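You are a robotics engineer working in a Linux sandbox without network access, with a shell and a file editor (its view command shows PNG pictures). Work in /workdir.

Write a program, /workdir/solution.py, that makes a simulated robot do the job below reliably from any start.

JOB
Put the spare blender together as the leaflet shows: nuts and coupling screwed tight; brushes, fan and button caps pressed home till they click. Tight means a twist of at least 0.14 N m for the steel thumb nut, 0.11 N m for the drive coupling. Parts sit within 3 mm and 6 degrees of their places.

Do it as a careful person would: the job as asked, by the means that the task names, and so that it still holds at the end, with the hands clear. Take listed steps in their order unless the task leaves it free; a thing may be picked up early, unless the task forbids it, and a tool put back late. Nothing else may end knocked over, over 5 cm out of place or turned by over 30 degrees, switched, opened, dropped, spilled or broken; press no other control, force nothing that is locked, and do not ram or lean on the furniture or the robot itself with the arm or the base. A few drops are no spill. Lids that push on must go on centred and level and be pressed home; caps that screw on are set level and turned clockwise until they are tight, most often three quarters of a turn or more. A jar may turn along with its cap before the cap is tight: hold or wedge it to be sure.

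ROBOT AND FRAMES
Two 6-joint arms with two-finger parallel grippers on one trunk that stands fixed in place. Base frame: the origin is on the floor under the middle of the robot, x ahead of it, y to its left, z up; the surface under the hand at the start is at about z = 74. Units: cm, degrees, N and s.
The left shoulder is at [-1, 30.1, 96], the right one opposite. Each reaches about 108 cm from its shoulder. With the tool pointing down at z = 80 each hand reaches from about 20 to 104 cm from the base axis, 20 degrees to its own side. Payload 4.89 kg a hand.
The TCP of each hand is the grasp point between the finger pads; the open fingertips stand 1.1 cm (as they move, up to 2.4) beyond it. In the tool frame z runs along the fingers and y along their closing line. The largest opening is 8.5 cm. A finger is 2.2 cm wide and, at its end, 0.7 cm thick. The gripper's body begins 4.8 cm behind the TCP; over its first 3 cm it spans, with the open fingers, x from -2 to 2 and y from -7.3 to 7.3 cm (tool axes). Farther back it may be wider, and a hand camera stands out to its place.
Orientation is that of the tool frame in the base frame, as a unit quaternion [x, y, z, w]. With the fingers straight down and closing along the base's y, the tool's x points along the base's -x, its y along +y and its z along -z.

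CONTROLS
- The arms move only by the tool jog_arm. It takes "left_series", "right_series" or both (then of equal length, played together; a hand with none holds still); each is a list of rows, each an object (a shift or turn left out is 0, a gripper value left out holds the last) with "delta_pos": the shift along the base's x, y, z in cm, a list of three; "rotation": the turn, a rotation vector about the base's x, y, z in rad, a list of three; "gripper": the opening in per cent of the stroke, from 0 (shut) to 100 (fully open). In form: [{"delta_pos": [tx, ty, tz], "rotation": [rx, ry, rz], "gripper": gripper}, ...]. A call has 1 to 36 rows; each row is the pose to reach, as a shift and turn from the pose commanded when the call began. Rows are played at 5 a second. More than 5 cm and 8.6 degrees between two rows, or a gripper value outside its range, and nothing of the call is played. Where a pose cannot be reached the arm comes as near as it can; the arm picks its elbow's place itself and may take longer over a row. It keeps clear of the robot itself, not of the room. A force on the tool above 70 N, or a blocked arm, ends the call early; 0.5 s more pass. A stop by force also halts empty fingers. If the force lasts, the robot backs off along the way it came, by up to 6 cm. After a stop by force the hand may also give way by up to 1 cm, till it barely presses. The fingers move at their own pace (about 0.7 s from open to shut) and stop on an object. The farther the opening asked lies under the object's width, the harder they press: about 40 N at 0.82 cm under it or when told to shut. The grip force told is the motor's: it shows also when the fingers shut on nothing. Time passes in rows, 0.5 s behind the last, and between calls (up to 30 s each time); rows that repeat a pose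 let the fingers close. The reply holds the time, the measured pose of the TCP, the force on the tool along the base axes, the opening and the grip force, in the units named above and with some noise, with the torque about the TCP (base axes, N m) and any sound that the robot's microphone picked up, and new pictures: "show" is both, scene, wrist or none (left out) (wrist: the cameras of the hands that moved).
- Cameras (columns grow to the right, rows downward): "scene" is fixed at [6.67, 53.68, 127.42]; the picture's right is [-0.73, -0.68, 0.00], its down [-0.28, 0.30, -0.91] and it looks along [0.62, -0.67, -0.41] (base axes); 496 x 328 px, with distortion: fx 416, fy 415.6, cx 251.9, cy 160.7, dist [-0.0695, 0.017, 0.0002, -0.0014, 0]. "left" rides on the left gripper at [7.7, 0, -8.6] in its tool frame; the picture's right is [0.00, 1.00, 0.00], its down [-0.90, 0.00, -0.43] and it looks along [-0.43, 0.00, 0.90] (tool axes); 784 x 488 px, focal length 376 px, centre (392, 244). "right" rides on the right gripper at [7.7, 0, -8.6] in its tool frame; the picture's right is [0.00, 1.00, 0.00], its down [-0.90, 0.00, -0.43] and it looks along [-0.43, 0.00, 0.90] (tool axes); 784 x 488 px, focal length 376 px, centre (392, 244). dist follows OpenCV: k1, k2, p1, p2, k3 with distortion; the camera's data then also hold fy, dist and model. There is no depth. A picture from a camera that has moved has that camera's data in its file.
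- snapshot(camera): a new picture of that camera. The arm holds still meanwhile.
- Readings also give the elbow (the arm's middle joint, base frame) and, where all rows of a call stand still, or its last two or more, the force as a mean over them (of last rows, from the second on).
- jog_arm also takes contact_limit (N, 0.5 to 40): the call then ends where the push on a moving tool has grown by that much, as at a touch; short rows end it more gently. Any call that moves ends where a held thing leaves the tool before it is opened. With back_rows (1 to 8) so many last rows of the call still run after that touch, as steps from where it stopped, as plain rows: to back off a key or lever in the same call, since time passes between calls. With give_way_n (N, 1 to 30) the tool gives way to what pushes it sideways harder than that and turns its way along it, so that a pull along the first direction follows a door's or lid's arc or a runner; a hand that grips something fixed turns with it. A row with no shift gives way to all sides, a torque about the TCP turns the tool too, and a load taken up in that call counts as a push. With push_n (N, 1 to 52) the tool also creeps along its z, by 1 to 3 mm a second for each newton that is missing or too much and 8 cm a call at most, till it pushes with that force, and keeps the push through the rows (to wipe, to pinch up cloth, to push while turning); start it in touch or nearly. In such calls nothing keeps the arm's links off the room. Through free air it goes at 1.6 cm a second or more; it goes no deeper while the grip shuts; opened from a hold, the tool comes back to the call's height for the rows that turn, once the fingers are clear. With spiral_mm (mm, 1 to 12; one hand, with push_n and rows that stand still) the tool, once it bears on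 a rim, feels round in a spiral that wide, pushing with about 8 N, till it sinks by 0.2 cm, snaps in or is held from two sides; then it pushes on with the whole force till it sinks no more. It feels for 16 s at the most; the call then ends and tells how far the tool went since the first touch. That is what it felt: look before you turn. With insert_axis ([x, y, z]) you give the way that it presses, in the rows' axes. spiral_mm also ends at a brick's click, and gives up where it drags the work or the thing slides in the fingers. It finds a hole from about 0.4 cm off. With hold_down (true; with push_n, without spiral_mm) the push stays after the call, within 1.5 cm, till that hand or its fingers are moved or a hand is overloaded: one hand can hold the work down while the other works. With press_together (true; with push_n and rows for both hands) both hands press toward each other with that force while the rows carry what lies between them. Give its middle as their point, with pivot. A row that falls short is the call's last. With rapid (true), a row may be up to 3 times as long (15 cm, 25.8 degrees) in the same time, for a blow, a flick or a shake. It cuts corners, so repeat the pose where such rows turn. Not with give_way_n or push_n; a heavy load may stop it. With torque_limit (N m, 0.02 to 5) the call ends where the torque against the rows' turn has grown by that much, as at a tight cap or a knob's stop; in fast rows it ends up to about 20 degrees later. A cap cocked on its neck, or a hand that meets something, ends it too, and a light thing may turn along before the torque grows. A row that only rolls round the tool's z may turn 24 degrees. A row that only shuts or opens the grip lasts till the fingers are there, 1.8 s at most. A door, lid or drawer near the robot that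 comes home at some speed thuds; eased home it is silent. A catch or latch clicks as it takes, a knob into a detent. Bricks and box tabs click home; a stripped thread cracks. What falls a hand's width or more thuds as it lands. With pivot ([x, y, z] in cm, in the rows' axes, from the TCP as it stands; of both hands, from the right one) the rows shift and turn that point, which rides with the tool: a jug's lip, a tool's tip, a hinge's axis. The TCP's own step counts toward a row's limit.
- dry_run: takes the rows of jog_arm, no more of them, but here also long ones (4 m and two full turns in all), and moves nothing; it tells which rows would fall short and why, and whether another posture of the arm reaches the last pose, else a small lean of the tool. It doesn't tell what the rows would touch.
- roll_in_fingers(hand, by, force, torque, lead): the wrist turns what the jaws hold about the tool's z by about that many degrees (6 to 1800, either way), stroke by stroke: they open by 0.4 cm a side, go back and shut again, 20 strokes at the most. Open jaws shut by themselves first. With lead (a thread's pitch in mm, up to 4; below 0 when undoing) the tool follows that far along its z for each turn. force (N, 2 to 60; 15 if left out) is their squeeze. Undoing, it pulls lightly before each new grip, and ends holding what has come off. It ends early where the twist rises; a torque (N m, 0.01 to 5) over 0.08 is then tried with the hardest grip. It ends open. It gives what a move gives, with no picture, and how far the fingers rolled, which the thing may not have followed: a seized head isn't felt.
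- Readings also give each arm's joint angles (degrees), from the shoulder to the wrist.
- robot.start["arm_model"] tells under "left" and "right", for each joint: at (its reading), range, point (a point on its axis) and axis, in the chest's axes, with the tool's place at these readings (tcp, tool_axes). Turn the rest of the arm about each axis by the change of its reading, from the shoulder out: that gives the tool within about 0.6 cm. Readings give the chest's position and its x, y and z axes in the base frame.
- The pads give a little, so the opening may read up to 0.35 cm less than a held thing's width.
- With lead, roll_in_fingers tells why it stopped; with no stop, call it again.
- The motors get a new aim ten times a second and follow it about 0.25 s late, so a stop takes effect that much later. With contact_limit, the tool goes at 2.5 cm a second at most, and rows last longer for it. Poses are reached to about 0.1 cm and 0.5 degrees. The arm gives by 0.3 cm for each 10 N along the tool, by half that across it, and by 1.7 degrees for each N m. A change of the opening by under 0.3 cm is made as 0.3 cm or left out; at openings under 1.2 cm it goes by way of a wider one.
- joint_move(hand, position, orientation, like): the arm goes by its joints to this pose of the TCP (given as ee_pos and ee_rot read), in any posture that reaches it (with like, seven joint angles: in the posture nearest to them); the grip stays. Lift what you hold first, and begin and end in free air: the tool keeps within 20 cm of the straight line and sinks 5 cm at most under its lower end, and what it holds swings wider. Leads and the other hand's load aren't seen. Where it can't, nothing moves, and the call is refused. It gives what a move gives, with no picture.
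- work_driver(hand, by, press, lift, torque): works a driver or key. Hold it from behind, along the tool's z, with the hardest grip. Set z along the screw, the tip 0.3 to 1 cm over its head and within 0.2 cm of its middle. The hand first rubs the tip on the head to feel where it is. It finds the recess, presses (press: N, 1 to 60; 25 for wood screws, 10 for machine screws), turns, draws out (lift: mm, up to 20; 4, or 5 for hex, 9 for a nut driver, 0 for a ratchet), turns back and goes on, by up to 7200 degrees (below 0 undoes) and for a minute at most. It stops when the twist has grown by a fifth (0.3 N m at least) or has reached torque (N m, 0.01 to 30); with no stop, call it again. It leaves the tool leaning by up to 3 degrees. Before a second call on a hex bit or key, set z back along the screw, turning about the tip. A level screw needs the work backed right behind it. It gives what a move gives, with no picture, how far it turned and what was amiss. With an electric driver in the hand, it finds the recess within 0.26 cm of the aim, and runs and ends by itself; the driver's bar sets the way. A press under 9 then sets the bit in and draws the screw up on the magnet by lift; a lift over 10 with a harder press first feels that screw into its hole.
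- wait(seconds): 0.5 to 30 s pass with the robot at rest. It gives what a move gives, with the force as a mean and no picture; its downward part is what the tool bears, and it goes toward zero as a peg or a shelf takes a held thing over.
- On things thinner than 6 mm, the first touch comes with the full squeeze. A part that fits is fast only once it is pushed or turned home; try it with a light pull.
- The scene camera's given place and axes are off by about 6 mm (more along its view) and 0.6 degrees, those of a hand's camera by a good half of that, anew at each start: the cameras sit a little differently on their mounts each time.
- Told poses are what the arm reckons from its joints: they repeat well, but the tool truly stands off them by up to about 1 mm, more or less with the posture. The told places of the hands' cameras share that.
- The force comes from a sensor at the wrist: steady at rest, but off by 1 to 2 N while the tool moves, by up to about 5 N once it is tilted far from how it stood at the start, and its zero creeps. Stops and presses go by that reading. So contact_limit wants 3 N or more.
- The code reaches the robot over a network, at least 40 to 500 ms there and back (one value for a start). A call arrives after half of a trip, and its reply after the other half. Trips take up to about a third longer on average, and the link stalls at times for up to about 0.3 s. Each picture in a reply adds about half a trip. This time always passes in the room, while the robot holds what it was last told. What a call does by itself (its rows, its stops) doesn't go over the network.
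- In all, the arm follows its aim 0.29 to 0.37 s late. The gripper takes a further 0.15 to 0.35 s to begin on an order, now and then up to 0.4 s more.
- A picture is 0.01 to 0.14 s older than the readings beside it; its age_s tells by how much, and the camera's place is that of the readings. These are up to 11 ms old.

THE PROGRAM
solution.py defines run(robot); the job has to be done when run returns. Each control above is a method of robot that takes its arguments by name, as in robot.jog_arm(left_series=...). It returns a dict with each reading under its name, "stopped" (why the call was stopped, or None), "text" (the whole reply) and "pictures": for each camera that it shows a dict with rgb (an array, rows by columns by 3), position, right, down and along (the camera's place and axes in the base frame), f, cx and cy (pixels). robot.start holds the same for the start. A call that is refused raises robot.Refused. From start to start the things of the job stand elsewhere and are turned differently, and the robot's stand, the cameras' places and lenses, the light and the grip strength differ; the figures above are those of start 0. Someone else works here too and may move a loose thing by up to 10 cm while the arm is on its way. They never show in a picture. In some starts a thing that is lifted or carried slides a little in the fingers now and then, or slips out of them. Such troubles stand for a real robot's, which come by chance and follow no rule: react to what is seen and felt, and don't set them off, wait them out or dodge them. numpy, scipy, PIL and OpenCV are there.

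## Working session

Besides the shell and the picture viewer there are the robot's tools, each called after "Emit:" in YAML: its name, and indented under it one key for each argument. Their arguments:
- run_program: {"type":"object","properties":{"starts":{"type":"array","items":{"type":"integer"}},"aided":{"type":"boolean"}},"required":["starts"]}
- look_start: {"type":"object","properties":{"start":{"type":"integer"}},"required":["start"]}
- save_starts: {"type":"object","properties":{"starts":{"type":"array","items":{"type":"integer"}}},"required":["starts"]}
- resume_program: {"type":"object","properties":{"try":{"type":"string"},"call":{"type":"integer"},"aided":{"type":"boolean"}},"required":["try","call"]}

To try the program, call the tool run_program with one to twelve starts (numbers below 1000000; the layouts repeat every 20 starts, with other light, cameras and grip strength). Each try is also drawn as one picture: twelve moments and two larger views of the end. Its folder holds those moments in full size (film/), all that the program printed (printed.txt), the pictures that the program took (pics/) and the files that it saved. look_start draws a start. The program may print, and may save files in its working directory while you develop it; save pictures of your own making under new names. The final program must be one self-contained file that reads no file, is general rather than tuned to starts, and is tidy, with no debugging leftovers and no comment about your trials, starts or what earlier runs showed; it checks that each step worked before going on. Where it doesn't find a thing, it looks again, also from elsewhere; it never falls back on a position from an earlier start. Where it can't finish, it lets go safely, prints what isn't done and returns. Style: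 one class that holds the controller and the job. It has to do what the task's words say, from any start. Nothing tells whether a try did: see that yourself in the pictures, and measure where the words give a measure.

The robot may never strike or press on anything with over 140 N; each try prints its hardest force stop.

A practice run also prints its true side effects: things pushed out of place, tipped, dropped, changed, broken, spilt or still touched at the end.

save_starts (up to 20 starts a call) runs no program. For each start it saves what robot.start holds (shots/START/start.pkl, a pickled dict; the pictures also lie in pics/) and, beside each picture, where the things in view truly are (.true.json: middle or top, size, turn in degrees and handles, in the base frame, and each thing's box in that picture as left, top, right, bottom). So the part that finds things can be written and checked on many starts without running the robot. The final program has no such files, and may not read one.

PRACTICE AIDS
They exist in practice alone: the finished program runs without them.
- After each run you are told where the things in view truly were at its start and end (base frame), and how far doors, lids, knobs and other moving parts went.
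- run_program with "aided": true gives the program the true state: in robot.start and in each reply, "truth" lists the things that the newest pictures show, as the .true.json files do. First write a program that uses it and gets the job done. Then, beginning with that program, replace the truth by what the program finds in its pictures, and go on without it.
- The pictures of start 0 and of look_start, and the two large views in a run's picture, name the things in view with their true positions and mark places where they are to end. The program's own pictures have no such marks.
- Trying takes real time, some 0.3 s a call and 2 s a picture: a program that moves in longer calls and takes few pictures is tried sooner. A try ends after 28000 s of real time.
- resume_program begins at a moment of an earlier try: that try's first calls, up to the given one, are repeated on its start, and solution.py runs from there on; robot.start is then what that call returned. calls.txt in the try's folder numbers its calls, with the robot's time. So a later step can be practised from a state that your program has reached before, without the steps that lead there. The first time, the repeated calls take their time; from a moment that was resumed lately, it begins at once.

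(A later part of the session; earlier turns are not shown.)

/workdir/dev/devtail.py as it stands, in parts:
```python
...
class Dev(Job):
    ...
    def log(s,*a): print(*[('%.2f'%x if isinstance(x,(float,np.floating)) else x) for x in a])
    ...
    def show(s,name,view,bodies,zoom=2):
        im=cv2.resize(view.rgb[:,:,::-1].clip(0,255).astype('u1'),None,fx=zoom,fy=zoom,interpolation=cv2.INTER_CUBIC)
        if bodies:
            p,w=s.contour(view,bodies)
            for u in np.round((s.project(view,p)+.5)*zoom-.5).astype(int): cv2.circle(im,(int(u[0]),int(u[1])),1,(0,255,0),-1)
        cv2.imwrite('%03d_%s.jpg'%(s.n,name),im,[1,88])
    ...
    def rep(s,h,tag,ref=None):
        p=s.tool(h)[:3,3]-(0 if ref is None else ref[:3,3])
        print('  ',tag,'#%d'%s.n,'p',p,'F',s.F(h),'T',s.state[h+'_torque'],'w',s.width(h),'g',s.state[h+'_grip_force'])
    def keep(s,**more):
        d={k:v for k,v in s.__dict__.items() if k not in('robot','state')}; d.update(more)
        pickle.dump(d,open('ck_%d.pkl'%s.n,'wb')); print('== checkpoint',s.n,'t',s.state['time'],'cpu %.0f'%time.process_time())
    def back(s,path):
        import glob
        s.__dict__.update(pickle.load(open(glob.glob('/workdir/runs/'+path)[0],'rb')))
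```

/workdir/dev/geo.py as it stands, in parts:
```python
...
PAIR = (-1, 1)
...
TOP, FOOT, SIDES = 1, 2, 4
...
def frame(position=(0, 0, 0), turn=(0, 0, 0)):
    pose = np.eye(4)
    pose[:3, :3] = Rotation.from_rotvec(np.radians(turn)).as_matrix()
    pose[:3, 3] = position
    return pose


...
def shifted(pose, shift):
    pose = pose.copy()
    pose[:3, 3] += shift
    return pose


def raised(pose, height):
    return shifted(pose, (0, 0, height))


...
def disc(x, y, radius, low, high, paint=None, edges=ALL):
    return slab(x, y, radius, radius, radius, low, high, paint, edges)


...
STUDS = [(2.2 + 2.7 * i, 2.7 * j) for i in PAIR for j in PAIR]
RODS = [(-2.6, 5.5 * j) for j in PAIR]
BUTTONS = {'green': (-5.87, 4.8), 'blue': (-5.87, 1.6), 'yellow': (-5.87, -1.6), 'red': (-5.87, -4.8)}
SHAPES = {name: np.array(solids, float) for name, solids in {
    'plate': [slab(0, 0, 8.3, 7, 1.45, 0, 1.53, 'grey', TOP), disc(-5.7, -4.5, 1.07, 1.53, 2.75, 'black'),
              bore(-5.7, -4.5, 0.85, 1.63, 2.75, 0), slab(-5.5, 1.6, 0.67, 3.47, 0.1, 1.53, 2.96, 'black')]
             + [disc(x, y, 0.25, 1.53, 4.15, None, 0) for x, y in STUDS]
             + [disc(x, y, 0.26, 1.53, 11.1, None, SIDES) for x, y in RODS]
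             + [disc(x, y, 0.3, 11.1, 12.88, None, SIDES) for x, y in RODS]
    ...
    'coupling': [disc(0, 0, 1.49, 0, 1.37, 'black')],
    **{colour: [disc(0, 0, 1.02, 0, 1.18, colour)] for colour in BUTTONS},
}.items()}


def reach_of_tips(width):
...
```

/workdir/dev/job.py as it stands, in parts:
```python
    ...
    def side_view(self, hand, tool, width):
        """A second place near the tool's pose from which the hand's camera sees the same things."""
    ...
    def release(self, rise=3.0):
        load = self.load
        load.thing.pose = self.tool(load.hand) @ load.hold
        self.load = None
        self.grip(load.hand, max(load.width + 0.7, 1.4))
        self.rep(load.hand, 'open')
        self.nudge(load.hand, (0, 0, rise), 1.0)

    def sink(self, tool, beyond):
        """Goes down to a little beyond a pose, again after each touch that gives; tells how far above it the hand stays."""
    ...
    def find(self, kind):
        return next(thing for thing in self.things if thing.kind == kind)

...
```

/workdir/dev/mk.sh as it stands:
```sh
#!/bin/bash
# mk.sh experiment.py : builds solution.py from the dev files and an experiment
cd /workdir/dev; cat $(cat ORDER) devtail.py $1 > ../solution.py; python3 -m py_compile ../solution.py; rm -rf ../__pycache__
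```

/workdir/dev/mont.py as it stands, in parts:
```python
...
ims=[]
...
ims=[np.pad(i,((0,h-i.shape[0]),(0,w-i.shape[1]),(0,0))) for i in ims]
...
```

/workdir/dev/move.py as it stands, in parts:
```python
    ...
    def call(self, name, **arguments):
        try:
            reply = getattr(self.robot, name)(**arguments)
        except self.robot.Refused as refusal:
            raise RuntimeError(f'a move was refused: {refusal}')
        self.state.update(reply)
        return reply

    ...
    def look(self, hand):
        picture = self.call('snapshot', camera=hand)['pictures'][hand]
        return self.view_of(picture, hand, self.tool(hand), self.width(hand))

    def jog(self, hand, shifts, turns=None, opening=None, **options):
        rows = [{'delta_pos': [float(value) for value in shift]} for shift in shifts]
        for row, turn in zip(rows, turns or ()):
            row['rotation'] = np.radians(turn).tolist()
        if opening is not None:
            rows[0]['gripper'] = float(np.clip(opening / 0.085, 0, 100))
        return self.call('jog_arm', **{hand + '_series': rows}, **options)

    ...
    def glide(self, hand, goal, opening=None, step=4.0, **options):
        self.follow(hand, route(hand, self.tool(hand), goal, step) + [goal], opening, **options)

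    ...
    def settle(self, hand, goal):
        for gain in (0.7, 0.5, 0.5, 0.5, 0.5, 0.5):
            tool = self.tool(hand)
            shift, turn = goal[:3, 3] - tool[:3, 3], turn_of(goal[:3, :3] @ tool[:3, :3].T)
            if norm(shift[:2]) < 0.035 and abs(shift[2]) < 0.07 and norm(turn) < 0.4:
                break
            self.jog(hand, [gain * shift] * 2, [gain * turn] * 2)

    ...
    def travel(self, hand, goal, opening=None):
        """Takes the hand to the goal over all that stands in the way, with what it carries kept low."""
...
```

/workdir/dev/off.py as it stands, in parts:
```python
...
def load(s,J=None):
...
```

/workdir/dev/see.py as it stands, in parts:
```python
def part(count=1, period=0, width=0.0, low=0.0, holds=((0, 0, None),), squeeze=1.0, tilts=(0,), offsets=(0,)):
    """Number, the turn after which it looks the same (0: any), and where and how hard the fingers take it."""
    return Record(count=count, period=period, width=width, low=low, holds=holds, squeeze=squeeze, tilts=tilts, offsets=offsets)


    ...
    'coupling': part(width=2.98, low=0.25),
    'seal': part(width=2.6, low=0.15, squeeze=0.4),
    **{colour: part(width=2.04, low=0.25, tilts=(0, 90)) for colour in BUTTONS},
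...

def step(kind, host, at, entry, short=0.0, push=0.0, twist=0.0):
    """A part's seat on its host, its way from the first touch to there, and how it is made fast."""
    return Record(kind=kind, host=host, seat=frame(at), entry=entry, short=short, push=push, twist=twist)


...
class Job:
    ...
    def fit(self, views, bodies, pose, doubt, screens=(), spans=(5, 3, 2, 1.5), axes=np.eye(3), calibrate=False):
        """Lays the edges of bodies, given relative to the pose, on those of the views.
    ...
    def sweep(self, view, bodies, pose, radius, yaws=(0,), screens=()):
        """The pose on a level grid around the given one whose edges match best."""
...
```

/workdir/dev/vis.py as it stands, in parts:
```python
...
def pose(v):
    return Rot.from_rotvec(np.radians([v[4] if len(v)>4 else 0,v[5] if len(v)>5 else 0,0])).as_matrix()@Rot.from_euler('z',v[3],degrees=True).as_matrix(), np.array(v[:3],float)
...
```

```bash
cd /workdir/dev; cat job.py devtail.py xlib.py x1.py x2.py off.py
```

```text
    # ---- the survey ----

    def scan(self, hand, stops):
        views = []
        for x, y, lean in stops:
            pose = pointing((x, y, 101), 0, lean)
            arm = posture(hand, pose)
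            if arm and arm.bend > 12:
                self.glide(hand, pose, 8.5)
                views.append(self.look(hand))
        return views

    def scan_right(self):
        return self.scan('right', [(x, -35, 0) for x in (43, 57, 71, 82)] + [(80, y, -20) for y in (-35, -12)]
                         + [(x, -12, 0) for x in (82, 71, 57, 43)])

    def scan_left(self):
        views = self.scan('left', [(x, 12, 0) for x in (43, 57, 71, 82)] + [(80, 12, -20)])
        self.glide('left', pointing((42, 45, 108)))
        return views

    def calibrate(self):
        """Measures on the plate how the right hand's camera sits on its mount."""
        body, views = [(SHAPES['plate'], np.eye(4))], []
        for yaw, lean in ((-80, 0), (0, -20), (0, 15), (80, 0), (80, -20)):
            pose = pointing(self.plate.pose[:3, 3] + (0, 0, 1.5), yaw, lean) @ frame((0, 0, -19))
            if np.isfinite(self.strain('right', pose, 8.5)):
                self.glide('right', pose)
                views.append(self.look('right'))
        pose = self.sweep(views[0], body, self.plate.pose, 1.5)
        found = self.fit(views, body, pose, (1, 1, 0.5, 0.05, 0.05, 5), spans=(12, 8, 6, 4, 3, 2, 1.5), calibrate=True)
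        self.log('calib', found.pose[:3, 3], turn_of(found.pose), found.change, found.match, len(views))
        self.plate.pose = found.pose

    def survey(self):
        self.glide('right', pointing((50, -35, 104)))
        left = self.scan_left()
        views = left + self.scan_right()
        self.gauge_wood(views)
        self.find_plate(views, self.chart(views, *AREA))
        self.plate.seat = True
        self.calibrate()
        body = [(SHAPES[thing.kind], inverse(self.plate.pose) @ thing.pose) for thing in [self.plate]]
        found = self.fit(left, body, self.plate.pose, [0.01] * 6, spans=(12, 8, 6, 4, 3, 2, 1.5), calibrate=True)
        self.log('left', found.change, found.match)
        self.find_parts(views, self.chart(views, *AREA))

    def look_around(self, point):
        """Views from above of the table around a point."""
        hand = 'right' if posture('right', pointing((point[0] + 9, point[1] + 6, 100))) or point[1] < -5 else 'left'
        if hand == 'left':
            self.park('right')
        views = []
        for x, y in ((-3, -7), (-3, 7), (12, 7), (12, -7)):
            place = np.array([point[0] + x, max(point[1] + y, self.wall + 22), 97])
            poses = [pointing(place - (back, 0, 0), 0, -2 * back) for back in (0, 6, 12)]
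            pose = next((pose for pose in poses if np.isfinite(self.strain(hand, pose, 8.5))), None)
            if pose is not None:
                self.travel(hand, pose, 8.5)
                views.append(self.look(hand))
        self.park('left')
        return views

    def search(self, thing):
        """Finds a thing that was moved or has fallen: first near its last place, then on the whole table."""
        last = thing.pose[:2, 3]
        for wide in (False, True):
            if wide:
                self.travel('right', pointing((50, -35, 104)))
            views = self.scan_left() + self.scan_right() if wide else self.look_around(last)
            if not views:
                continue
            chart = self.chart(views, *(AREA if wide else (last - 17, last + 17)))
            allowed = self.on_table(chart)
            x, y = chart.low[:, None, None] + CELL * np.indices(chart.shape)
            for kind, place in self.decoys:
                allowed &= (np.hypot(x - place[0], y - place[1]) > 1.5) | (kind != thing.kind)
            found = self.seek(views, chart, thing.kind, KINDS[thing.kind].tilts, 1, allowed)
            self.log('search', thing.kind, wide, [(round(f.score, 2), f.pose[:3, 3], f.pose[2, 2].round()) for f in found[:3]])
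            if found and found[0].score > (0.2 if wide else 0.33):
                thing.pose, thing.lost, thing.sure = found[0].pose, False, False
                return
        raise RuntimeError(f'the {thing.kind} is not to be seen')

    # ---- handling ----

    def side_view(self, hand, tool, width):
        """A second place near the tool's pose from which the hand's camera sees the same things."""
        for bearing in (180, 135, 225, 90, 270):
            way = spin(bearing)[:3, :3] @ np.cross(tool[:3, 1], (0, 0, -1))
            pose = shifted(tool, 6 * way + (0, 0, 3))
            arm, gaps = self.gaps(hand, pose, width, self.load and self.load.thing, self.load)
            if arm and arm.bend > 12 and gaps.min() > 1:
                return pose
        return raised(tool, 5)

    def sight(self, plan):
        """Measures a thing from two places over it; tells whether the plan still holds."""
        hand, thing, opening = plan.hand, plan.thing, plan.width + 1.4
        above = raised(thing.pose @ inverse(plan.hold), 5)
        self.travel(hand, self.side_view(hand, above, opening), opening)
        views = [self.look(hand)]
        self.travel(hand, above)
        views.insert(0, self.look(hand))
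        seen = self.examine(views, thing.kind, thing.pose, 1.0, self.bodies(thing), 0.15)
        self.log('seen', thing.kind, seen.pose[:3, 3], seen.pose[:3, 3] - thing.pose[:3, 3], seen.change[3:], 'match', seen.match, 'paint', seen.paint, 'spread', 10 * seen.spread[:3])
        self.show('seen', views[0], [(SHAPES[thing.kind], seen.pose)])
        if seen.match < 0.4 or seen.paint < 0.15:
            thing.lost = True
            if not thing.sure:
                self.decoys.append((thing.kind, thing.pose[:2, 3]))
            raise RuntimeError(f'the {thing.kind} is not where it was')
        change = inverse(thing.pose) @ seen.pose
        thing.pose, thing.sure = seen.pose, True
        return norm(change[:3, 3]) < 0.6 and norm(turn_of(change)) < 5

    def take(self, plan):
        hand, thing = plan.hand, plan.thing
        tool = thing.pose @ inverse(plan.hold)
        self.glide(hand, raised(tool, 3), step=2.5)
        self.settle(hand, raised(tool, 3))
        if self.nudge(hand, (0, 0, -3), 0.5, contact_limit=8):
            self.nudge(hand, (0, 0, 4))
            raise RuntimeError(f'the fingers met something over the {thing.kind}')
        self.settle(hand, tool)
        self.rep(hand, 'at', tool)
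        hold = inverse(self.tool(hand)) @ thing.pose
        self.grip(hand, max(plan.width - KINDS[thing.kind].squeeze, 0))
        self.rep(hand, 'grip', tool)
        hold[1, 3] = plan.hold[1, 3]
        self.load = Record(hand=hand, thing=thing, hold=hold, width=plan.width, source=thing.pose, offset=0.0)
        self.nudge(hand, (0, 0, 2.5), 0.5)
        self.rep(hand, 'lifted', tool)
        self.check_hold(self.look(hand), True)

    def gripping(self):
        hand = self.load.hand
        return self.state[hand + '_grip_force'] > 4 and abs(self.width(hand) - self.load.width) < 0.5

    def check_hold(self, view, first=False):
        """Measures how the held thing sits in the fingers."""
        load = self.load
        if not self.gripping():
            raise RuntimeError(f'the {load.thing.kind} is not in the fingers')
        tool, solids = self.tool(load.hand), SHAPES[load.thing.kind]
        grip = tool @ frame((0, 0, 1.8))
        body, small = [(solids, inverse(grip) @ tool @ load.hold)], bounds(solids)[2] < 3
        doubt = (0.005, 0.05, 0.5, 0.1, 0.1, 0.1) if small else (0.3, 0.1, 0.5, 1, 4, 3)
        fits = [self.fit([view], body, raised(grip, -slide), doubt, spans=(7, 5, 3, 2, 1.5), axes=tool[:3, :3]) for slide in (0, 0.3, 0.6)]
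        found = max(fits, key=lambda seen: seen.match)
        change = inverse(grip) @ found.pose
        self.log('held', load.thing.kind, change[:3, 3], turn_of(change), 'match', np.array([f.match for f in fits]), found.count)
        self.show('held', view, [(solids, found.pose @ body[0][1])])
        if not small:
            load.hold = inverse(tool) @ found.pose @ body[0][1]
        elif first:
            load.hold[1, 3] += change[1, 3]
            load.offset = change[2, 3] if abs(change[2, 3]) < 0.15 else 0.0
        if small and abs(change[2, 3] - load.offset) > 0.15:
            self.log('SLID')

    def assembly(self):
        return [thing for thing in self.things if thing.seat]

    def locate(self, view, host):
        """Finds the host in a view, with all that is put together on the plate if it belongs there."""
        group = self.assembly() if host.seat else [host]
        screens = [(SHAPES[thing.kind], thing.pose) for thing in self.things
                   if not thing.lost and not any(thing is other for other in group + [self.load and self.load.thing])]
        if self.load:
            screens.append((SHAPES[self.load.thing.kind], self.tool(self.load.hand) @ self.load.hold))
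        bodies = [(SHAPES[thing.kind], inverse(host.pose) @ thing.pose) for thing in group]
        found = self.fit([view], bodies, self.sweep(view, bodies, host.pose, 0.6, screens=screens), (0.5, 0.5, 0.15, 0.1, 0.1, 3), screens)
        self.log('group', found.pose[:3, 3] - host.pose[:3, 3], turn_of(found.pose), 'match', found.match, found.count)
        for thing, (_, offset) in zip(group, bodies):
            thing.pose = found.pose @ offset
        screens += [(SHAPES[thing.kind], thing.pose) for thing in group if thing is not host]
        found = self.fit([view], [(SHAPES[host.kind], np.eye(4))], host.pose, (0.15, 0.15, 0.05, 0.3, 0.3, 3), screens, (7, 5, 4, 3, 2, 1.5))
        self.log('host', host.kind, found.change, 'match', found.match, found.count, 'spread', 10 * found.spread[:3])
        host.pose = found.pose
        self.show('host', view, [(SHAPES[thing.kind], thing.pose) for thing in group])

    def release(self, rise=3.0):
        load = self.load
        load.thing.pose = self.tool(load.hand) @ load.hold
        self.load = None
        self.grip(load.hand, max(load.width + 0.7, 1.4))
        self.rep(load.hand, 'open')
        self.nudge(load.hand, (0, 0, rise), 1.0)

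    def sink(self, tool, beyond):
        """Goes down to a little beyond a pose, again after each touch that gives; tells how far above it the hand stays."""
        hand = self.load.hand
        left = np.inf
        while True:
            before, left = left, self.tool(hand)[2, 3] - tool[2, 3]
            if before - left < 0.1 or left < 0.1:
                return left
            stopped = self.nudge(hand, (0, 0, -left - beyond), max(0.2, left / 24), contact_limit=8)
            self.rep(hand, 'down', tool)
            if not self.gripping():
                raise RuntimeError(f'the {self.load.thing.kind} has left the fingers')
            if not stopped:
                return self.tool(hand)[2, 3] - tool[2, 3]

    def lower(self, goal, entry, beyond):
        """Sinks the held thing along its guide to the goal; tells how far above it the thing stays."""
        hand = self.load.hand
        tool = goal @ inverse(self.load.hold)
        self.glide(hand, raised(tool, entry + 0.5), step=1.5)
        self.settle(hand, raised(tool, entry + 0.5))
        self.rep(hand, 'above', tool)
        left = self.sink(tool, beyond)
        if left > max(entry - 0.45, 0.3):
            self.jog(hand, np.zeros((3, 3)), push_n=8, spiral_mm=4, insert_axis=[0, 0, -1])
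            self.rep(hand, 'spiral', tool)
        return self.tool(hand)[2, 3] - tool[2, 3]

    def hover(self, plan, host, entry):
        hand = plan.hand
        offset = inverse(host.pose) @ plan.goal
        self.travel(hand, raised(plan.goal @ inverse(self.load.hold), entry + 3))
        view = self.look(hand)
        self.check_hold(view)
        self.locate(view, host)
        return host.pose @ offset

    def find(self, kind):
        return next(thing for thing in self.things if thing.kind == kind)

    def set_down(self, plan):
        hand, thing = plan.hand, plan.thing
        if thing.kind == 'brush':
            goal = self.hover(plan, self.find('block'), 0.6)
            self.lower(goal, 0.6, 0)
            self.release()
            thing.pose = raised(goal, -0.85)
        else:
            tool = plan.goal @ inverse(self.load.hold)
            self.travel(hand, raised(tool, 1.2))
            self.sink(tool, 0.3)
            self.release()
            thing.pose = plan.goal

    def fetch(self, step):
        """Takes a part for the step in the right hand, by way of a resting place if need be."""
        for _ in range(8):
            seat = raised(self.find(step.host).pose @ step.seat, step.short)
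            goals = [seat @ spin(yaw) for yaw in range(0, 360, KINDS[step.kind].period or 12)]
            things = [thing for thing in self.things if thing.kind == step.kind and not thing.seat]
            for thing in things:
                if thing.lost:
                    self.search(thing)
            plan = min(filter(None, (self.next_move(thing, goals) for thing in things)), key=lambda plan: plan.strain, default=None)
            if not plan:
                raise RuntimeError(f'no hand can get at the {step.kind}')
            self.log('plan', step.kind, plan.hand, plan.strain, 'direct' if plan.goals is goals else 'relay', plan.goal[:3, 3],
                     'tool z', (plan.thing.pose @ inverse(plan.hold))[:3, 2], 'x', (plan.goal @ inverse(plan.hold))[:3, 0])
            self.park('right' if plan.hand == 'left' else 'left')
            if self.sight(plan):
                self.take(plan)
                if plan.goals is goals:
                    return plan
                self.set_down(plan)
        raise RuntimeError(f'the {step.kind} does not stay where it is put')

    def recover(self):
        """Empties the hand after a mishap."""
        if self.load:
            load = self.load
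            load.thing.pose = self.tool(load.hand) @ load.hold
            if not self.gripping():
                load.thing.lost, self.load = True, None
                self.nudge(load.hand, (0, 0, 4))
            else:
                raise ValueError('still held')


import pickle, time, os, traceback
np.set_printoptions(precision=2, suppress=True, linewidth=250)
class Dev(Job):
    n=0; k=0
    def call(s,name,**a):
        r=super().call(name,**a); s.n+=1
        extra=[l for l in r['text'].split('\n') if l and not l.startswith(('time:','left_','right_','chest','taken','stops so far','left joints','right joints'))]
        if extra or r['stopped']: print('   #%d'%s.n,name,' | '.join(extra)[:330].replace('the force on the tool changed by as much as was asked; the commanded pose now lies on the row\'s line, as far along as the tool got','touch'))
        return r
    def log(s,*a): print(*[('%.2f'%x if isinstance(x,(float,np.floating)) else x) for x in a])
    def note(s,kind,found): print('  ',kind,[('%.2f'%f.score,tuple(f.pose[:2,3].round(1).tolist())) for f in found[:KINDS[kind].count+1]])
    def show(s,name,view,bodies,zoom=2):
        im=cv2.resize(view.rgb[:,:,::-1].clip(0,255).astype('u1'),None,fx=zoom,fy=zoom,interpolation=cv2.INTER_CUBIC)
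        if bodies:
            p,w=s.contour(view,bodies)
            for u in np.round((s.project(view,p)+.5)*zoom-.5).astype(int): cv2.circle(im,(int(u[0]),int(u[1])),1,(0,255,0),-1)
        cv2.imwrite('%03d_%s.jpg'%(s.n,name),im,[1,88])
    def F(s,h='right'): return np.array(s.state[h+'_wrist_force'])
    def rep(s,h,tag,ref=None):
        p=s.tool(h)[:3,3]-(0 if ref is None else ref[:3,3])
        print('  ',tag,'#%d'%s.n,'p',p,'F',s.F(h),'T',s.state[h+'_torque'],'w',s.width(h),'g',s.state[h+'_grip_force'])
    def keep(s,**more):
        d={k:v for k,v in s.__dict__.items() if k not in('robot','state')}; d.update(more)
        pickle.dump(d,open('ck_%d.pkl'%s.n,'wb')); print('== checkpoint',s.n,'t',s.state['time'],'cpu %.0f'%time.process_time())
    def back(s,path):
        import glob
        s.__dict__.update(pickle.load(open(glob.glob('/workdir/runs/'+path)[0],'rb')))
def do(j,step):
    h='right'
    print('#### step',j.k,step.kind)
    plan=j.fetch(step); host=j.find(step.host)
    goal=j.hover(plan,host,step.entry-step.short)
    tool=goal@inverse(j.load.hold)
    j.keep(goal=goal)
    left=j.lower(goal,step.entry-step.short,0 if step.short else .3)
    if not step.short:
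        for f in (8,16,26,36,46) if step.push else (8,):
            r=j.jog(h,np.zeros((4,3)),push_n=f); j.rep(h,'push %d'%f,tool)
            if 'heard' in r['text']: break
        j.nudge(h,(0,0,0.03*f)); j.rep(h,'relaxed',tool)
    j.release(3)
    plan.thing.pose=host.pose@step.seat; plan.thing.seat=True
    up=raised(tool,max(step.entry,3)+4 if step.kind!='housing' else 8)
    j.travel(h,up); v=j.look(h); j.travel(h,j.side_view(h,up,2)); v2=j.look(h)
    r=j.fit([v,v2],[(SHAPES[step.kind],np.eye(4))],plan.thing.pose,(.2,.2,.4,.5,.5,2),j.bodies(plan.thing),(8,6,4,3,2,1.5))
    j.log('placed',r.change,r.match,r.count); j.show('placed',v,[(SHAPES[step.kind],r.pose)]); j.show('placed2',v2,[])
    j.k+=1; j.keep()
def upto(j,n):
    fails=0
    while j.k<n and fails<6:
        try: do(j,STEPS[j.k])
        except RuntimeError as e:
            print('!!!!',e); fails+=1; j.recover()
def do(j,step):
    h='right'
    print('#### step',j.k,step.kind)
    plan=j.fetch(step); host=j.find(step.host)
    goal=j.hover(plan,host,step.entry-step.short)
    tool=goal@inverse(j.load.hold)
    j.keep(goal=goal)
    left=j.lower(goal,step.entry-step.short,0 if step.short else .3)
    if not step.short:
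        for f in (8,16,26,36,46) if step.push else (8,):
            r=j.jog(h,np.zeros((4,3)),push_n=f); j.rep(h,'push %d'%f,tool)
            if 'heard' in r['text']: break
        j.nudge(h,(0,0,0.03*f)); j.rep(h,'relaxed',tool)
    j.release(3)
    plan.thing.pose=host.pose@step.seat; plan.thing.seat=True
    up=raised(tool,max(step.entry,3)+4 if step.kind!='housing' else 8)
    j.travel(h,up); v=j.look(h); j.travel(h,j.side_view(h,up,2)); v2=j.look(h)
    r=j.fit([v,v2],[(SHAPES[step.kind],np.eye(4))],plan.thing.pose,(.2,.2,.4,.5,.5,2),j.bodies(plan.thing),(8,6,4,3,2,1.5))
    j.log('placed',r.change,r.match,r.count); j.show('placed',v,[(SHAPES[step.kind],r.pose)]); j.show('placed2',v2,[])
    j.k+=1; j.keep()
def upto(j,n):
    fails=0
    while j.k<n and fails<6:
        try: do(j,STEPS[j.k])
        except RuntimeError as e:
            print('!!!!',e); fails+=1; j.recover()
def run(robot):
    j=Dev(robot)
    j.survey(); j.keep()
    upto(j,12)
def do(j,step):
    h='right'
    print('#### step',j.k,step.kind)
    plan=j.fetch(step); host=j.find(step.host)
    goal=j.hover(plan,host,step.entry-step.short)
    tool=goal@inverse(j.load.hold)
    j.keep(goal=goal)
    left=j.lower(goal,step.entry-step.short,0 if step.short else .3)
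    if not step.short:
        for f in (8,16,26,36,46) if step.push else (8,):
            r=j.jog(h,np.zeros((4,3)),push_n=f); j.rep(h,'push %d'%f,tool)
            if 'heard' in r['text']: break
        j.nudge(h,(0,0,0.03*f)); j.rep(h,'relaxed',tool)
    j.release(3)
    plan.thing.pose=host.pose@step.seat; plan.thing.seat=True
    up=raised(tool,max(step.entry,3)+4 if step.kind!='housing' else 8)
    j.travel(h,up); v=j.look(h); j.travel(h,j.side_view(h,up,2)); v2=j.look(h)
    r=j.fit([v,v2],[(SHAPES[step.kind],np.eye(4))],plan.thing.pose,(.2,.2,.4,.5,.5,2),j.bodies(plan.thing),(8,6,4,3,2,1.5))
    j.log('placed',r.change,r.match,r.count); j.show('placed',v,[(SHAPES[step.kind],r.pose)]); j.show('placed2',v2,[])
    j.k+=1; j.keep()
def upto(j,n):
    fails=0
    while j.k<n and fails<6:
        try: do(j,STEPS[j.k])
        except RuntimeError as e:
            print('!!!!',e); fails+=1; j.recover()
def roll(j,h,tool,torque,by=720,n=6):
    for k in range(n):
        r=j.call('roll_in_fingers',hand=h,by=by,force=15,torque=torque,lead=1.0); j.rep(h,'roll %.0f'%j.state[h+'_joint angles'][-1],tool)
        if r['stopped'] or r.get('fingers rolled',0)<by-5: break
def run(robot):
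    j=Dev(robot); j.back('014_*/ck_500.pkl'); h='right'
    KINDS['seal'].squeeze=.8; STEPS[14].push=30
    do(j,STEPS[14])
    step=STEPS[15]
    plan=j.fetch(step); host=j.find(step.host)
    goal=j.hover(plan,host,step.entry)
    tool=goal@inverse(j.load.hold); j.keep(goal=goal)
    j.glide(h,raised(tool,2)); j.settle(h,raised(tool,2)); j.sink(tool,.3)
    r=j.jog(h,np.zeros((4,3)),push_n=8); j.rep(h,'push',tool)
    j.keep(goal=goal)
    roll(j,h,tool,.15,360,10)
    t=j.load.thing; j.release(5); t.pose=j.goal; t.seat=True
    j.show('after',j.look(h),[])
import pickle,sys,time,os
open('/tmp/all_%d.py'%os.getpid(),'w').write(''.join(open('/workdir/dev/'+f).read() for f in open('/workdir/dev/ORDER').read().split()))
exec(compile(open('/tmp/all_%d.py'%os.getpid()).read(),'/tmp/all_%d.py'%os.getpid(),'exec'))
np.set_printoptions(precision=2, suppress=True, linewidth=200)
def load(s,J=None):
    j=(J or Job)(Record(start={})); vs=[]; truth={}
    for d in pickle.load(open(f'/workdir/data/sv_{s}.pkl','rb')):
        p=dict(d['pic']); p['rgb']=cv2.imdecode(p['rgb'],1)
        vs.append(j.view_of(p,d['hand'],d['tool'],d['width']))
        for t in d['truth'] or []:
            truth[(t['name'],round(t['centre'][0]),round(t['centre'][1]))]=t
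    for h in HANDS:
        sh=np.vstack([v.shade[::4,::4][v.clear[::4,::4]>0] for v in vs if v.hand==h])
        j.wood[h]=np.median(sh[(sh[:,2]>0.2)&(sh[:,1]>0.08)],0)
    return j,vs,list(truth.values())
def save(name,rgb): cv2.imwrite('/workdir/view/'+name,np.ascontiguousarray(rgb[:,:,::-1].clip(0,255).astype('u1')))
NAMES={'rubber mount':'mount','blender motor':'motor','circuit board':'board','capacitor':'capacitor','blender housing':'housing','blender deck':'deck','shaft seal':'seal','carbon brush':'brush','cooling fan':'fan','steel thumb nut':'nut','drive coupling':'coupling',**{c+' button cap':c for c in BUTTONS}}
exec(open('/workdir/dev/pfit.py').read())
I4=np.eye(4)
def old(j,name):
    d=pickle.load(open(f'/workdir/runs/005_start2/{name}.pkl','rb')); p=d['pic']
    cam=frame(p['position']); cam[:3,:3]=np.c_[p['right'],p['down'],p['along']]
    m=frame((7.7,0,-8.6)); m[:3,:3]=np.c_[[0,1,0],[-.9,0,-.43],[-.43,0,.9]]
    return j.view_of(p,'right',cam@inverse(m),8.5)
import json,glob
MOUNT=frame((7.7,0,-8.6)); MOUNT[:3,:3]=Rotation.from_matrix(np.c_[[0,1,0],[-.902,0,-.432],[-.432,0,.902]]).as_matrix()
def ck(path):
    j=Job(Record(start={})); j.__dict__.update(pickle.load(open(glob.glob('/workdir/runs/'+path)[0],'rb'))); return j
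def pics(run): return sorted(glob.glob(f'/workdir/runs/{run}_*/pics/*_right.png'),key=lambda f:int(f.split('/')[-1].split('_')[0]))
def pic(j,f,width=3):
    p=json.load(open(f[:-3]+'json')); p['rgb']=cv2.imread(f)[:,:,::-1]
    cam=frame(p['position']); cam[:3,:3]=np.c_[p['right'],p['down'],p['along']]
    return j.view_of(p,'right',cam@inverse(MOUNT),width)
```

```bash
cd /workdir; ls runs; ls runs/015_start22 runs/015_start22/pics; cat runs/015_start22/printed.txt | cut -c1-260; cat dev/pfit.py
```

```text
002_start1
003_start1
004_start1
005_start2
006_start2
007_start2
008_start0
008_start1
008_start2
008_start3
008_start4
008_start5
008_start6
008_start7
008_start8
008_start9
009_start10
009_start11
009_start12
009_start13
009_start14
009_start15
009_start16
009_start17
009_start18
009_start19
010_start2
011_start22
012_start22
013_start22
014_start22
015_start22
runs/015_start22:
504_seen.jpg
516_held.jpg
518_held.jpg
518_host.jpg
538_placed.jpg
538_placed2.jpg
542_seen.jpg
558_held.jpg
560_held.jpg
560_host.jpg
572_after.jpg
calls.txt
ck_518.pkl
ck_538.pkl
ck_560.pkl
ck_568.pkl
film
film.png
pics
printed.txt
solution.py

runs/015_start22/pics:
559_right.json
559_right.png
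561_right.json
561_right.png
563_right.json
563_right.png
575_right.json
575_right.png
577_right.json
577_right.png
596_right.json
596_right.png
598_right.json
598_right.png
600_right.json
600_right.png
602_right.json
602_right.png
618_right.json
618_right.png
620_right.json
620_right.png
633_right.json
633_right.png
#### step 14 seal
plan seal right 1.78 direct [ 61.21 -17.47  85.3 ] tool z [ 0. -0. -1.] x [-0.66  0.75  0.  ]
seen seal [41.83 -1.62 73.98] [ 0.06  0.03 -0.02] [ 0.   -0.01  0.  ] match 0.91 paint 0.59 spread [0.08 0.07 0.27]
   at #513 p [ 0.01 -0.03 -0.01] F [ 0.6  0.9 -0.4] T [-0.11, 0.08, 0.02] w 4.05 g 0.1
   grip #514 p [ 0.02 -0.03  0.01] F [ 0.2  0.9 -0.4] T [-0.11, 0.04, 0.04] w 2.28 g 18.6
   lifted #515 p [ 0.02 -0.05  2.43] F [ 0.6  1.  -0.9] T [-0.12, 0.07, -0.01] w 2.28 g 18.3
held seal [-0.   -0.05 -0.01] [ 0.    0.01 -0.  ] match [0.51 0.51 0.21] 64
held seal [-0.   -0.02 -0.08] [ 0.  0. -0.] match [0.44 0.09 0.2 ] 65
group [-0.01  0.09 -0.01] [ 0.03  0.21 -0.36] match 0.74 667
host deck [-0.    0.    0.01 -0.05 -0.19  0.04] match 0.83 517 spread [0.05 0.05 0.12]
== checkpoint 518 t 1076.9 cpu 2
   above #523 p [ 0.02 -0.03  2.36] F [ 0.5  0.5 -0.4] T [-0.07, 0.09, 0.04] w 2.28 g 18.9
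   #524 jog_arm stopped in row 7 (right hand): touch
   down #524 p [ 0.01 -0.01  1.87] F [ 0.7  0.9 -0.4] T [-0.12, 0.11, 0.03] w 2.24 g 17.9
   #525 jog_arm stopped in row 4 (right hand): touch
   down #525 p [-0.   -0.03  1.8 ] F [ 0.1  0.9 -0.3] T [-0.14, 0.04, 0.04] w 2.24 g 17.0
   #526 jog_arm the right tool went since the first touch: [-0.27, 0.16, -0.37]
   spiral #526 p [-0.27  0.12  1.43] F [ 5.1 -2.8  9.2] T [-0.23, 0.09, 0.02] w 2.39 g 24.8
   push 8 #527 p [-0.29  0.08  1.41] F [ 5.7 -2.   6.8] T [-0.2, 0.07, 0.01] w 2.39 g 24.0
   push 16 #528 p [-0.23  0.13  1.31] F [ 6.5 -3.3 15.1] T [-0.26, -0.03, 0.01] w 2.39 g 24.2
   push 26 #529 p [-0.19  0.13  0.51] F [ 6.4 -0.9 16.1] T [-0.23, -0.04, 0.03] w 2.39 g 24.5
   push 36 #530 p [-0.22  0.17 -0.04] F [ 2.9 -2.5 32.3] T [-0.22, 0.19, 0.04] w 2.39 g 25.3
   push 46 #531 p [-0.22  0.17 -0.05] F [ 0.2 -3.7 45.8] T [-0.22, 0.35, 0.03] w 2.39 g 24.5
   relaxed #532 p [-0.22  0.17 -0.05] F [ 7.3 -1.  14.2] T [-0.18, 0.06, 0.07] w 2.39 g 24.4
   open #533 p [ 61.02 -17.16  87.78] F [ 0.7  1.2 -0.1] T [-0.18, 0.12, 0.0] w 3.33 g 0.1
placed [-0.17  0.13  0.09 -0.04  0.04  0.  ] 0.85 137
== checkpoint 538 t 1121.4 cpu 2
plan coupling right 4.27 direct [ 61.2  -17.37  86.21] tool z [-0. -0. -1.] x [-0.5   0.87 -0.  ]
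seen coupling [ 43.72 -21.68  74.03] [0.01 0.01 0.02] [-0.01  0.    0.  ] match 0.73 paint 0.66 spread [0.1  0.08 0.32]
   at #555 p [ 0.02 -0.    0.05] F [ 1.2  1.2 -0.5] T [-0.17, 0.18, 0.03] w 4.45 g 0.1
   grip #556 p [ 0.02 -0.01  0.05] F [ 1.1  1.3 -0.2] T [-0.17, 0.17, 0.04] w 2.96 g 35.4
   lifted #557 p [-0.02 -0.05  2.52] F [ 0.7  1.  -0.5] T [-0.14, 0.09, 0.02] w 2.96 g 35.7
held coupling [ 0.   -0.05 -0.14] [ 0.    0.03 -0.  ] match [0.57 0.58 0.15] 53
held coupling [-0.   -0.02 -0.06] [ 0.01 -0.   -0.  ] match [0.51 0.47 0.19] 53
group [-0.   -0.01 -0.03] [-0.03 -0.01 -0.33] match 0.74 712
host deck [ 0.    0.    0.01 -0.01 -0.    0.02] match 0.86 506 spread [0.05 0.06 0.12]
== checkpoint 560 t 1155.1 cpu 3
   #566 jog_arm stopped in row 8 (right hand): touch
   down #566 p [ 0.04 -0.01  1.14] F [0.9 1.  0.5] T [-0.14, 0.12, 0.02] w 2.96 g 35.8
   #567 jog_arm stopped in row 4 (right hand): touch
   down #567 p [0.04 0.   1.14] F [0.8 1.2 0.3] T [-0.16, 0.08, 0.04] w 2.96 g 35.9
   push #568 p [0.03 0.   1.14] F [0.9 1.2 8.1] T [-0.15, 0.12, 0.03] w 2.96 g 35.9
== checkpoint 568 t 1166.8 cpu 3
   #569 roll_in_fingers fingers rolled: 60.0 | strokes: 1 | stopped: the grip shut on nothing
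   roll -48 #569 p [-0.26  0.11  1.82] F [ 1.2  0.9 -0.6] T [-0.12, 0.18, 0.0] w 0.0 g 33.1
   open #570 p [ 61.   -17.24  90.64] F [ 0.9  1.  -0.5] T [-0.14, 0.14, 0.01] w 3.69 g 0.0
from scipy.optimize import minimize
def pfit(j,views,model,par,free,blurs=(2,1),step=.1):
    par=dict(par); free=free.split()
    for b in blurs:
        F=[cv2.GaussianBlur(v.edges,(0,0),b) for v in views]
        def f(x):
            p=par|dict(zip(free,x)); B=model(p); m=[]
            for v,fl in zip(views,F):
                P,W=j.contour(v,B,spacing=3); m.append(j.edge_match(v,P,W,fl))
            return -np.hstack(m).mean()
        x0=np.array([par[k] for k in free],float); d=np.diag([step*(10 if k in('a','u','v') else 1)*b/2 for k in free])
        r=minimize(f,x0,method='Nelder-Mead',options=dict(initial_simplex=np.vstack([x0,x0+d]),maxfev=60*len(free),xatol=.004,fatol=1e-4,adaptive=True))
        par|=dict(zip(free,r.x))
    print({k:round(float(par[k]),3) for k in free},round(r.fun,3)); return par
def overlay(j,v,B,centre,r,size=380):
    u=j.project(v,np.array(centre,float)); z=size/(2*r)
    im=cv2.resize(cv2.getRectSubPix(v.rgb,(2*r,2*r),tuple(u)),(size,size),interpolation=cv2.INTER_CUBIC)
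    im=(255*(im.clip(0,255)/255)**.7)
    if B:
        for q in (j.project(v,j.contour(v,B)[0])-u)*z+size/2-.5: cv2.circle(im,(int(round(q[0])),int(round(q[1]))),1,(255,0,255),-1)
    return im
def tile(ims,cols):
    ims=ims+[0*ims[0]]*(-len(ims)%cols); return np.vstack([np.hstack(ims[i:i+cols]) for i in range(0,len(ims),cols)])
```

View /workdir/start0/pics/000_scene.png

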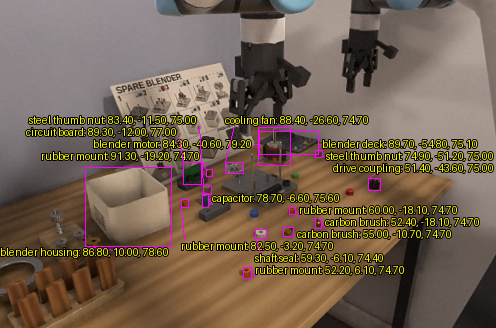

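```bash
cd /workdir/dev; python3 - <<'E'
import re
s=open('geo.py').read()
s=s.replace("""    **{colour: [disc(0, 0, 1.02, 0, 1.18, colour)] for colour in BUTTONS},
}.items()}""","""    **{colour: [disc(0, 0, 1.02, 0, 1.18, colour)] for colour in BUTTONS},
    'shaft': [disc(0, 0, 0.25, -0.1, 0, None, TOP), disc(0, 0, 0.41, -1.0, -0.3, None, TOP)],
    'rod': [disc(0, 0, 0.18, -0.1, 0, None, TOP), disc(0, 0, 0.33, -1.3, -0.15, None, TOP | SIDES)],
}.items()}""")
open('geo.py','w').write(s)
s=open('see.py').read()
a=s.index("def step("); b=s.index("AREA =")
s=s[:a]+'''def step(kind, host, at, entry, short=0.0, push=0.0, twist=0.0, guide=None):
    """A part's seat on its host, its way from the first touch to there, how it is made fast and what it goes onto."""
    return Record(kind=kind, host=host, seat=frame(at), entry=entry, short=short, push=push, twist=twist, guide=guide)


STEPS = [
    *(step('mount', 'plate', (x, y, 1.53), 2.62, short=0.8) for x, y in STUDS),
    step('motor', 'plate', (2.2, 0, 2.98), 1.2),
    *(step('brush', 'motor', (0, 3.35 * j, 2.26), 1.4, push=46) for j in PAIR),
    step('fan', 'motor', (0, 0, 5.5), 4.85, push=46, guide='shaft'),
    step('capacitor', 'plate', (-5.7, -4.5, 1.6), 1.15),
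    step('board', 'plate', (-5.5, 1.6, 1.6), 1.35),
    step('housing', 'plate', (0, 0, 1.6), 11.6),
    step('deck', 'plate', (0, 0, 10.73), 2.6),
    *(step('nut', 'deck', (x, y, 0.65), 1.42, twist=0.14, guide='rod') for x, y in RODS),
    step('seal', 'deck', (2.2, 0, 0.58), 2.04, guide='shaft'),
    step('coupling', 'deck', (2.2, 0, 1.48), 1.14, twist=0.11, guide='shaft'),
    *(step(colour, 'deck', (x, y, 0.75), 0.6, push=46) for colour, (x, y) in BUTTONS.items()),
]
'''+s[b:]
s=s.replace("'seal': part(width=2.6, low=0.15, squeeze=0.4)","'seal': part(width=2.6, low=0.15, squeeze=0.8)")
open('see.py','w').write(s)
E
cat > x3.py <<'E'
def run(robot):
    j=Dev(robot); j.back('015_*/ck_560.pkl'); h='right'; step=STEPS[15]
    host=j.find('deck'); up=j.tool(h)
    v=j.look(h); j.travel(h,j.side_view(h,up,3)); v2=j.look(h)
    seat=host.pose@step.seat; tip=raised(seat,step.entry)
    screens=[(SHAPES['coupling'],up@j.load.hold)]
    body=[(SHAPES['shaft'],np.eye(4))]
    for vs in ([v],[v2],[v,v2]):
        r=j.fit(vs,body,j.sweep(v,body,tip,.4),(.3,.3,.1,.1,.1,.1))
        j.log('tip',r.pose[:3,3]-tip[:3,3],r.match,r.count,r.spread[:3]*10)
    j.show('tip',v,[(SHAPES['shaft'],r.pose)],3); j.show('tip2',v2,[(SHAPES['shaft'],r.pose)],3)
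    goal=shifted(j.goal,[*(r.pose[:2,3]-j.goal[:2,3]),0]); goal[2,3]=seat[2,3]
    tool=goal@inverse(j.load.hold); j.log(goal[:3,3],tool[:3,3])
    j.travel(h,up); j.glide(h,raised(tool,2)); j.settle(h,raised(tool,2)); left=j.sink(tool,.3)
    j.keep(goal=goal)
    if left>1.0:
        j.jog(h,np.zeros((3,3)),push_n=8,spiral_mm=4,insert_axis=[0,0,-1]); j.rep(h,'spiral',tool)
    r=j.jog(h,np.zeros((4,3)),push_n=8); j.rep(h,'push',tool)
    j.show('on',j.look(h),[],3)
    j.keep(goal=goal)
    for k in range(14):
        r=j.call('roll_in_fingers',hand=h,by=360,force=15,torque=.15,lead=1.0); j.rep(h,'roll %.0f'%j.state[h+'_joint angles'][-1],tool)
        if r['stopped']: break
    t=j.load.thing; j.release(5)
    j.show('after',j.look(h),[],3)
E
./mk.sh x3.py; grep -n "^56[01]\|^55[89]" ../runs/015_start22/calls.txt
```

```text
558:558 1150.1 s snapshot
559:559 1155.1 s jog_arm
560:560 1155.2 s snapshot
561:561 1156.7 s jog_arm
```

Emit:
resume_program:
  try: "015_start22"
  call: 560

```text
start 22: the program ran to its end; ended at 1306 s after 22 calls; force stops 0; side effects: none; picture: runs/016_start22/film.png
truly, at the start (base frame, cm): rubber mount middle [51.6, 9.9, 74.7], turned -118.0 degrees; rubber mount middle [50.0, -3.9, 74.7], turned 8.0 degrees; rubber mount middle [55.6, 12.0, 74.7], turned 82.0 degrees; rubber mount middle [77.1, -3.1, 74.7], turned -4.0 degrees; blender motor middle [53.8, -32.2, 79.1], turned 91.0 degrees; circuit board middle [73.4, -9.8, 77.0], turned -78.0 degrees; capacitor middle [67.2, -6.2, 75.6], turned 162.0 degrees; blender housing middle [71.2, 8.6, 78.6], turned 178.0 degrees; blender deck middle [73.3, -44.3, 75.1], turned 75.0 degrees; shaft seal middle [41.8, -1.5, 74.4], turned 65.0 degrees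; carbon brush middle [50.8, 1.6, 74.7], turned 69.0 degrees; carbon brush middle [51.1, 15.6, 74.7], turned -107.0 degrees; cooling fan middle [76.0, -23.8, 74.7], turned -8.0 degrees; steel thumb nut middle [61.6, -31.9, 75.0], turned -147.0 degrees; steel thumb nut middle [44.7, -42.5, 75.0], turned -94.0 degrees; drive coupling middle [43.7, -21.5, 75.0], turned -64.0 degrees
truly, at the end (base frame, cm): blender housing middle [59.0, -17.2, 80.2], turned 90.0 degrees; blender deck middle [59.0, -17.2, 85.9], turned -90.0 degrees; shaft seal middle [61.1, -17.2, 85.8], turned -24.0 degrees; steel thumb nut middle [56.3, -22.6, 86.4], turned -13.0 degrees; steel thumb nut middle [44.7, -42.5, 75.0], turned -94.0 degrees; drive coupling middle [61.1, -17.2, 87.3], turned -171.0 degrees; green button cap middle [42.9, -51.2, 74.6], turned -55.0 degrees; blue button cap middle [46.4, -9.1, 74.6], turned -74.0 degrees; yellow button cap middle [45.3, -38.1, 74.6], turned -38.0 degrees; red button cap middle [44.8, -31.0, 74.6], turned -148.0 degrees; blender chassis middle [58.9, -17.2, 80.5], turned -90.0 degrees; card stand middle [74.1, -9.6, 74.7], turned -75.0 degrees; brush stand middle [58.7, -0.5, 75.0], turned -90.0 degrees; oak stave middle [52.1, 45.3, 78.2], turned -90.0 degrees; oak stave middle [52.1, 40.8, 78.2], turned -90.0 degrees; oak stave middle [52.1, 36.3, 78.2], turned -90.0 degrees
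tip [-0.07  0.01 -0.01] 0.71 28 [0.27 0.45 0.95]
tip [-0.1   0.05 -0.01] 0.64 28 [0.11 0.12 0.96]
tip [-0.09  0.06  0.07] 0.72 56 [0.09 0.11 0.35]
[ 61.11 -17.32  86.21] [ 61.16 -17.3   88.85]
   #572 jog_arm stopped in row 10 (right hand): touch
   down #572 p [-0.08  0.01  0.78] F [-0.1  1.   0.8] T [-0.14, 0.09, 0.04] w 2.96 g 35.6
   #573 jog_arm stopped in row 4 (right hand): touch
   down #573 p [-0.08  0.01  0.78] F [0.1 0.9 1. ] T [-0.11, 0.07, 0.04] w 2.96 g 35.5
== checkpoint 573 t 1172.4 cpu 1
   push #574 p [-0.08  0.02  0.77] F [-0.9  0.3  6.6] T [-0.14, 0.14, 0.03] w 2.96 g 35.5
== checkpoint 575 t 1174.0 cpu 1
   #576 roll_in_fingers fingers rolled: 360.0 | strokes: 3
   roll 71 #576 p [-0.1   0.01  0.73] F [ 1.4  1.  -0.2] T [-0.15, 0.2, 0.02] w 4.41 g 0.2
   #577 roll_in_fingers fingers rolled: 360.0 | strokes: 3
   roll 71 #577 p [-0.11 -0.02  0.67] F [ 1.3  1.4 -0.5] T [-0.2, 0.21, 0.02] w 4.41 g 0.0
   #578 roll_in_fingers fingers rolled: 360.0 | strokes: 3
   roll 72 #578 p [-0.18  0.01  0.61] F [ 1.2  1.  -0.1] T [-0.13, 0.17, 0.02] w 4.45 g 0.0
   #579 roll_in_fingers fingers rolled: 304.0 | strokes: 4 | stopped: the twist at the wrist rose to the torque asked for
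   roll 12 #579 p [-0.1   0.04  0.56] F [ 1.6  1.1 -0.6] T [-0.14, 0.25, 0.02] w 4.35 g 0.1
   open #580 p [ 61.06 -17.26  89.41] F [ 1.3  1.4 -0.3] T [-0.19, 0.2, 0.01] w 3.65 g 0.1
```

```bash
cd /workdir; ls runs/016_start22; cat dev/mont.py; cd runs/016_start22; python3 - <<'E'
import cv2,glob,numpy as np
fs=sorted(glob.glob('*.jpg')); ims=[]
for f in fs:
    im=cv2.imread(f); h,w=im.shape[:2]
    ims.append(cv2.resize(im[int(h*.25):int(h*.75),int(w*.34):int(w*.66)],(500,488)))
cv2.imwrite('/workdir/view/m.jpg',np.vstack([np.hstack(ims[:2]),np.hstack(ims[2:4])])); print(fs)
E
```

```text
563_tip.jpg
563_tip2.jpg
575_on.jpg
582_after.jpg
calls.txt
ck_573.pkl
ck_575.pkl
film
film.png
pics
printed.txt
solution.py
import sys,cv2,numpy as np
# usage: mont.py out cols scale [crop x0,y0,x1,y1|-] files...
out,cols,sc,crop=sys.argv[1],int(sys.argv[2]),float(sys.argv[3]),sys.argv[4]
ims=[]
for f in sys.argv[5:]:
    im=cv2.imread(f)
    if crop!='-':
        x0,y0,x1,y1=map(int,crop.split(',')); im=im[y0:y1,x0:x1]
    im=cv2.resize(im,None,fx=sc,fy=sc,interpolation=cv2.INTER_CUBIC if sc>1 else cv2.INTER_AREA)
    cv2.putText(im,f.split('/')[-1][:-4],(3,14),0,0.5,(0,255,255),1)
    ims.append(im)
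h=max(i.shape[0] for i in ims); w=max(i.shape[1] for i in ims)
ims=[np.pad(i,((0,h-i.shape[0]),(0,w-i.shape[1]),(0,0))) for i in ims]
while len(ims)%cols: ims.append(np.zeros_like(ims[0]))
cv2.imwrite(out,np.vstack([np.hstack(ims[i:i+cols]) for i in range(0,len(ims),cols)]))
['563_tip.jpg', '563_tip2.jpg', '575_on.jpg', '582_after.jpg']
```

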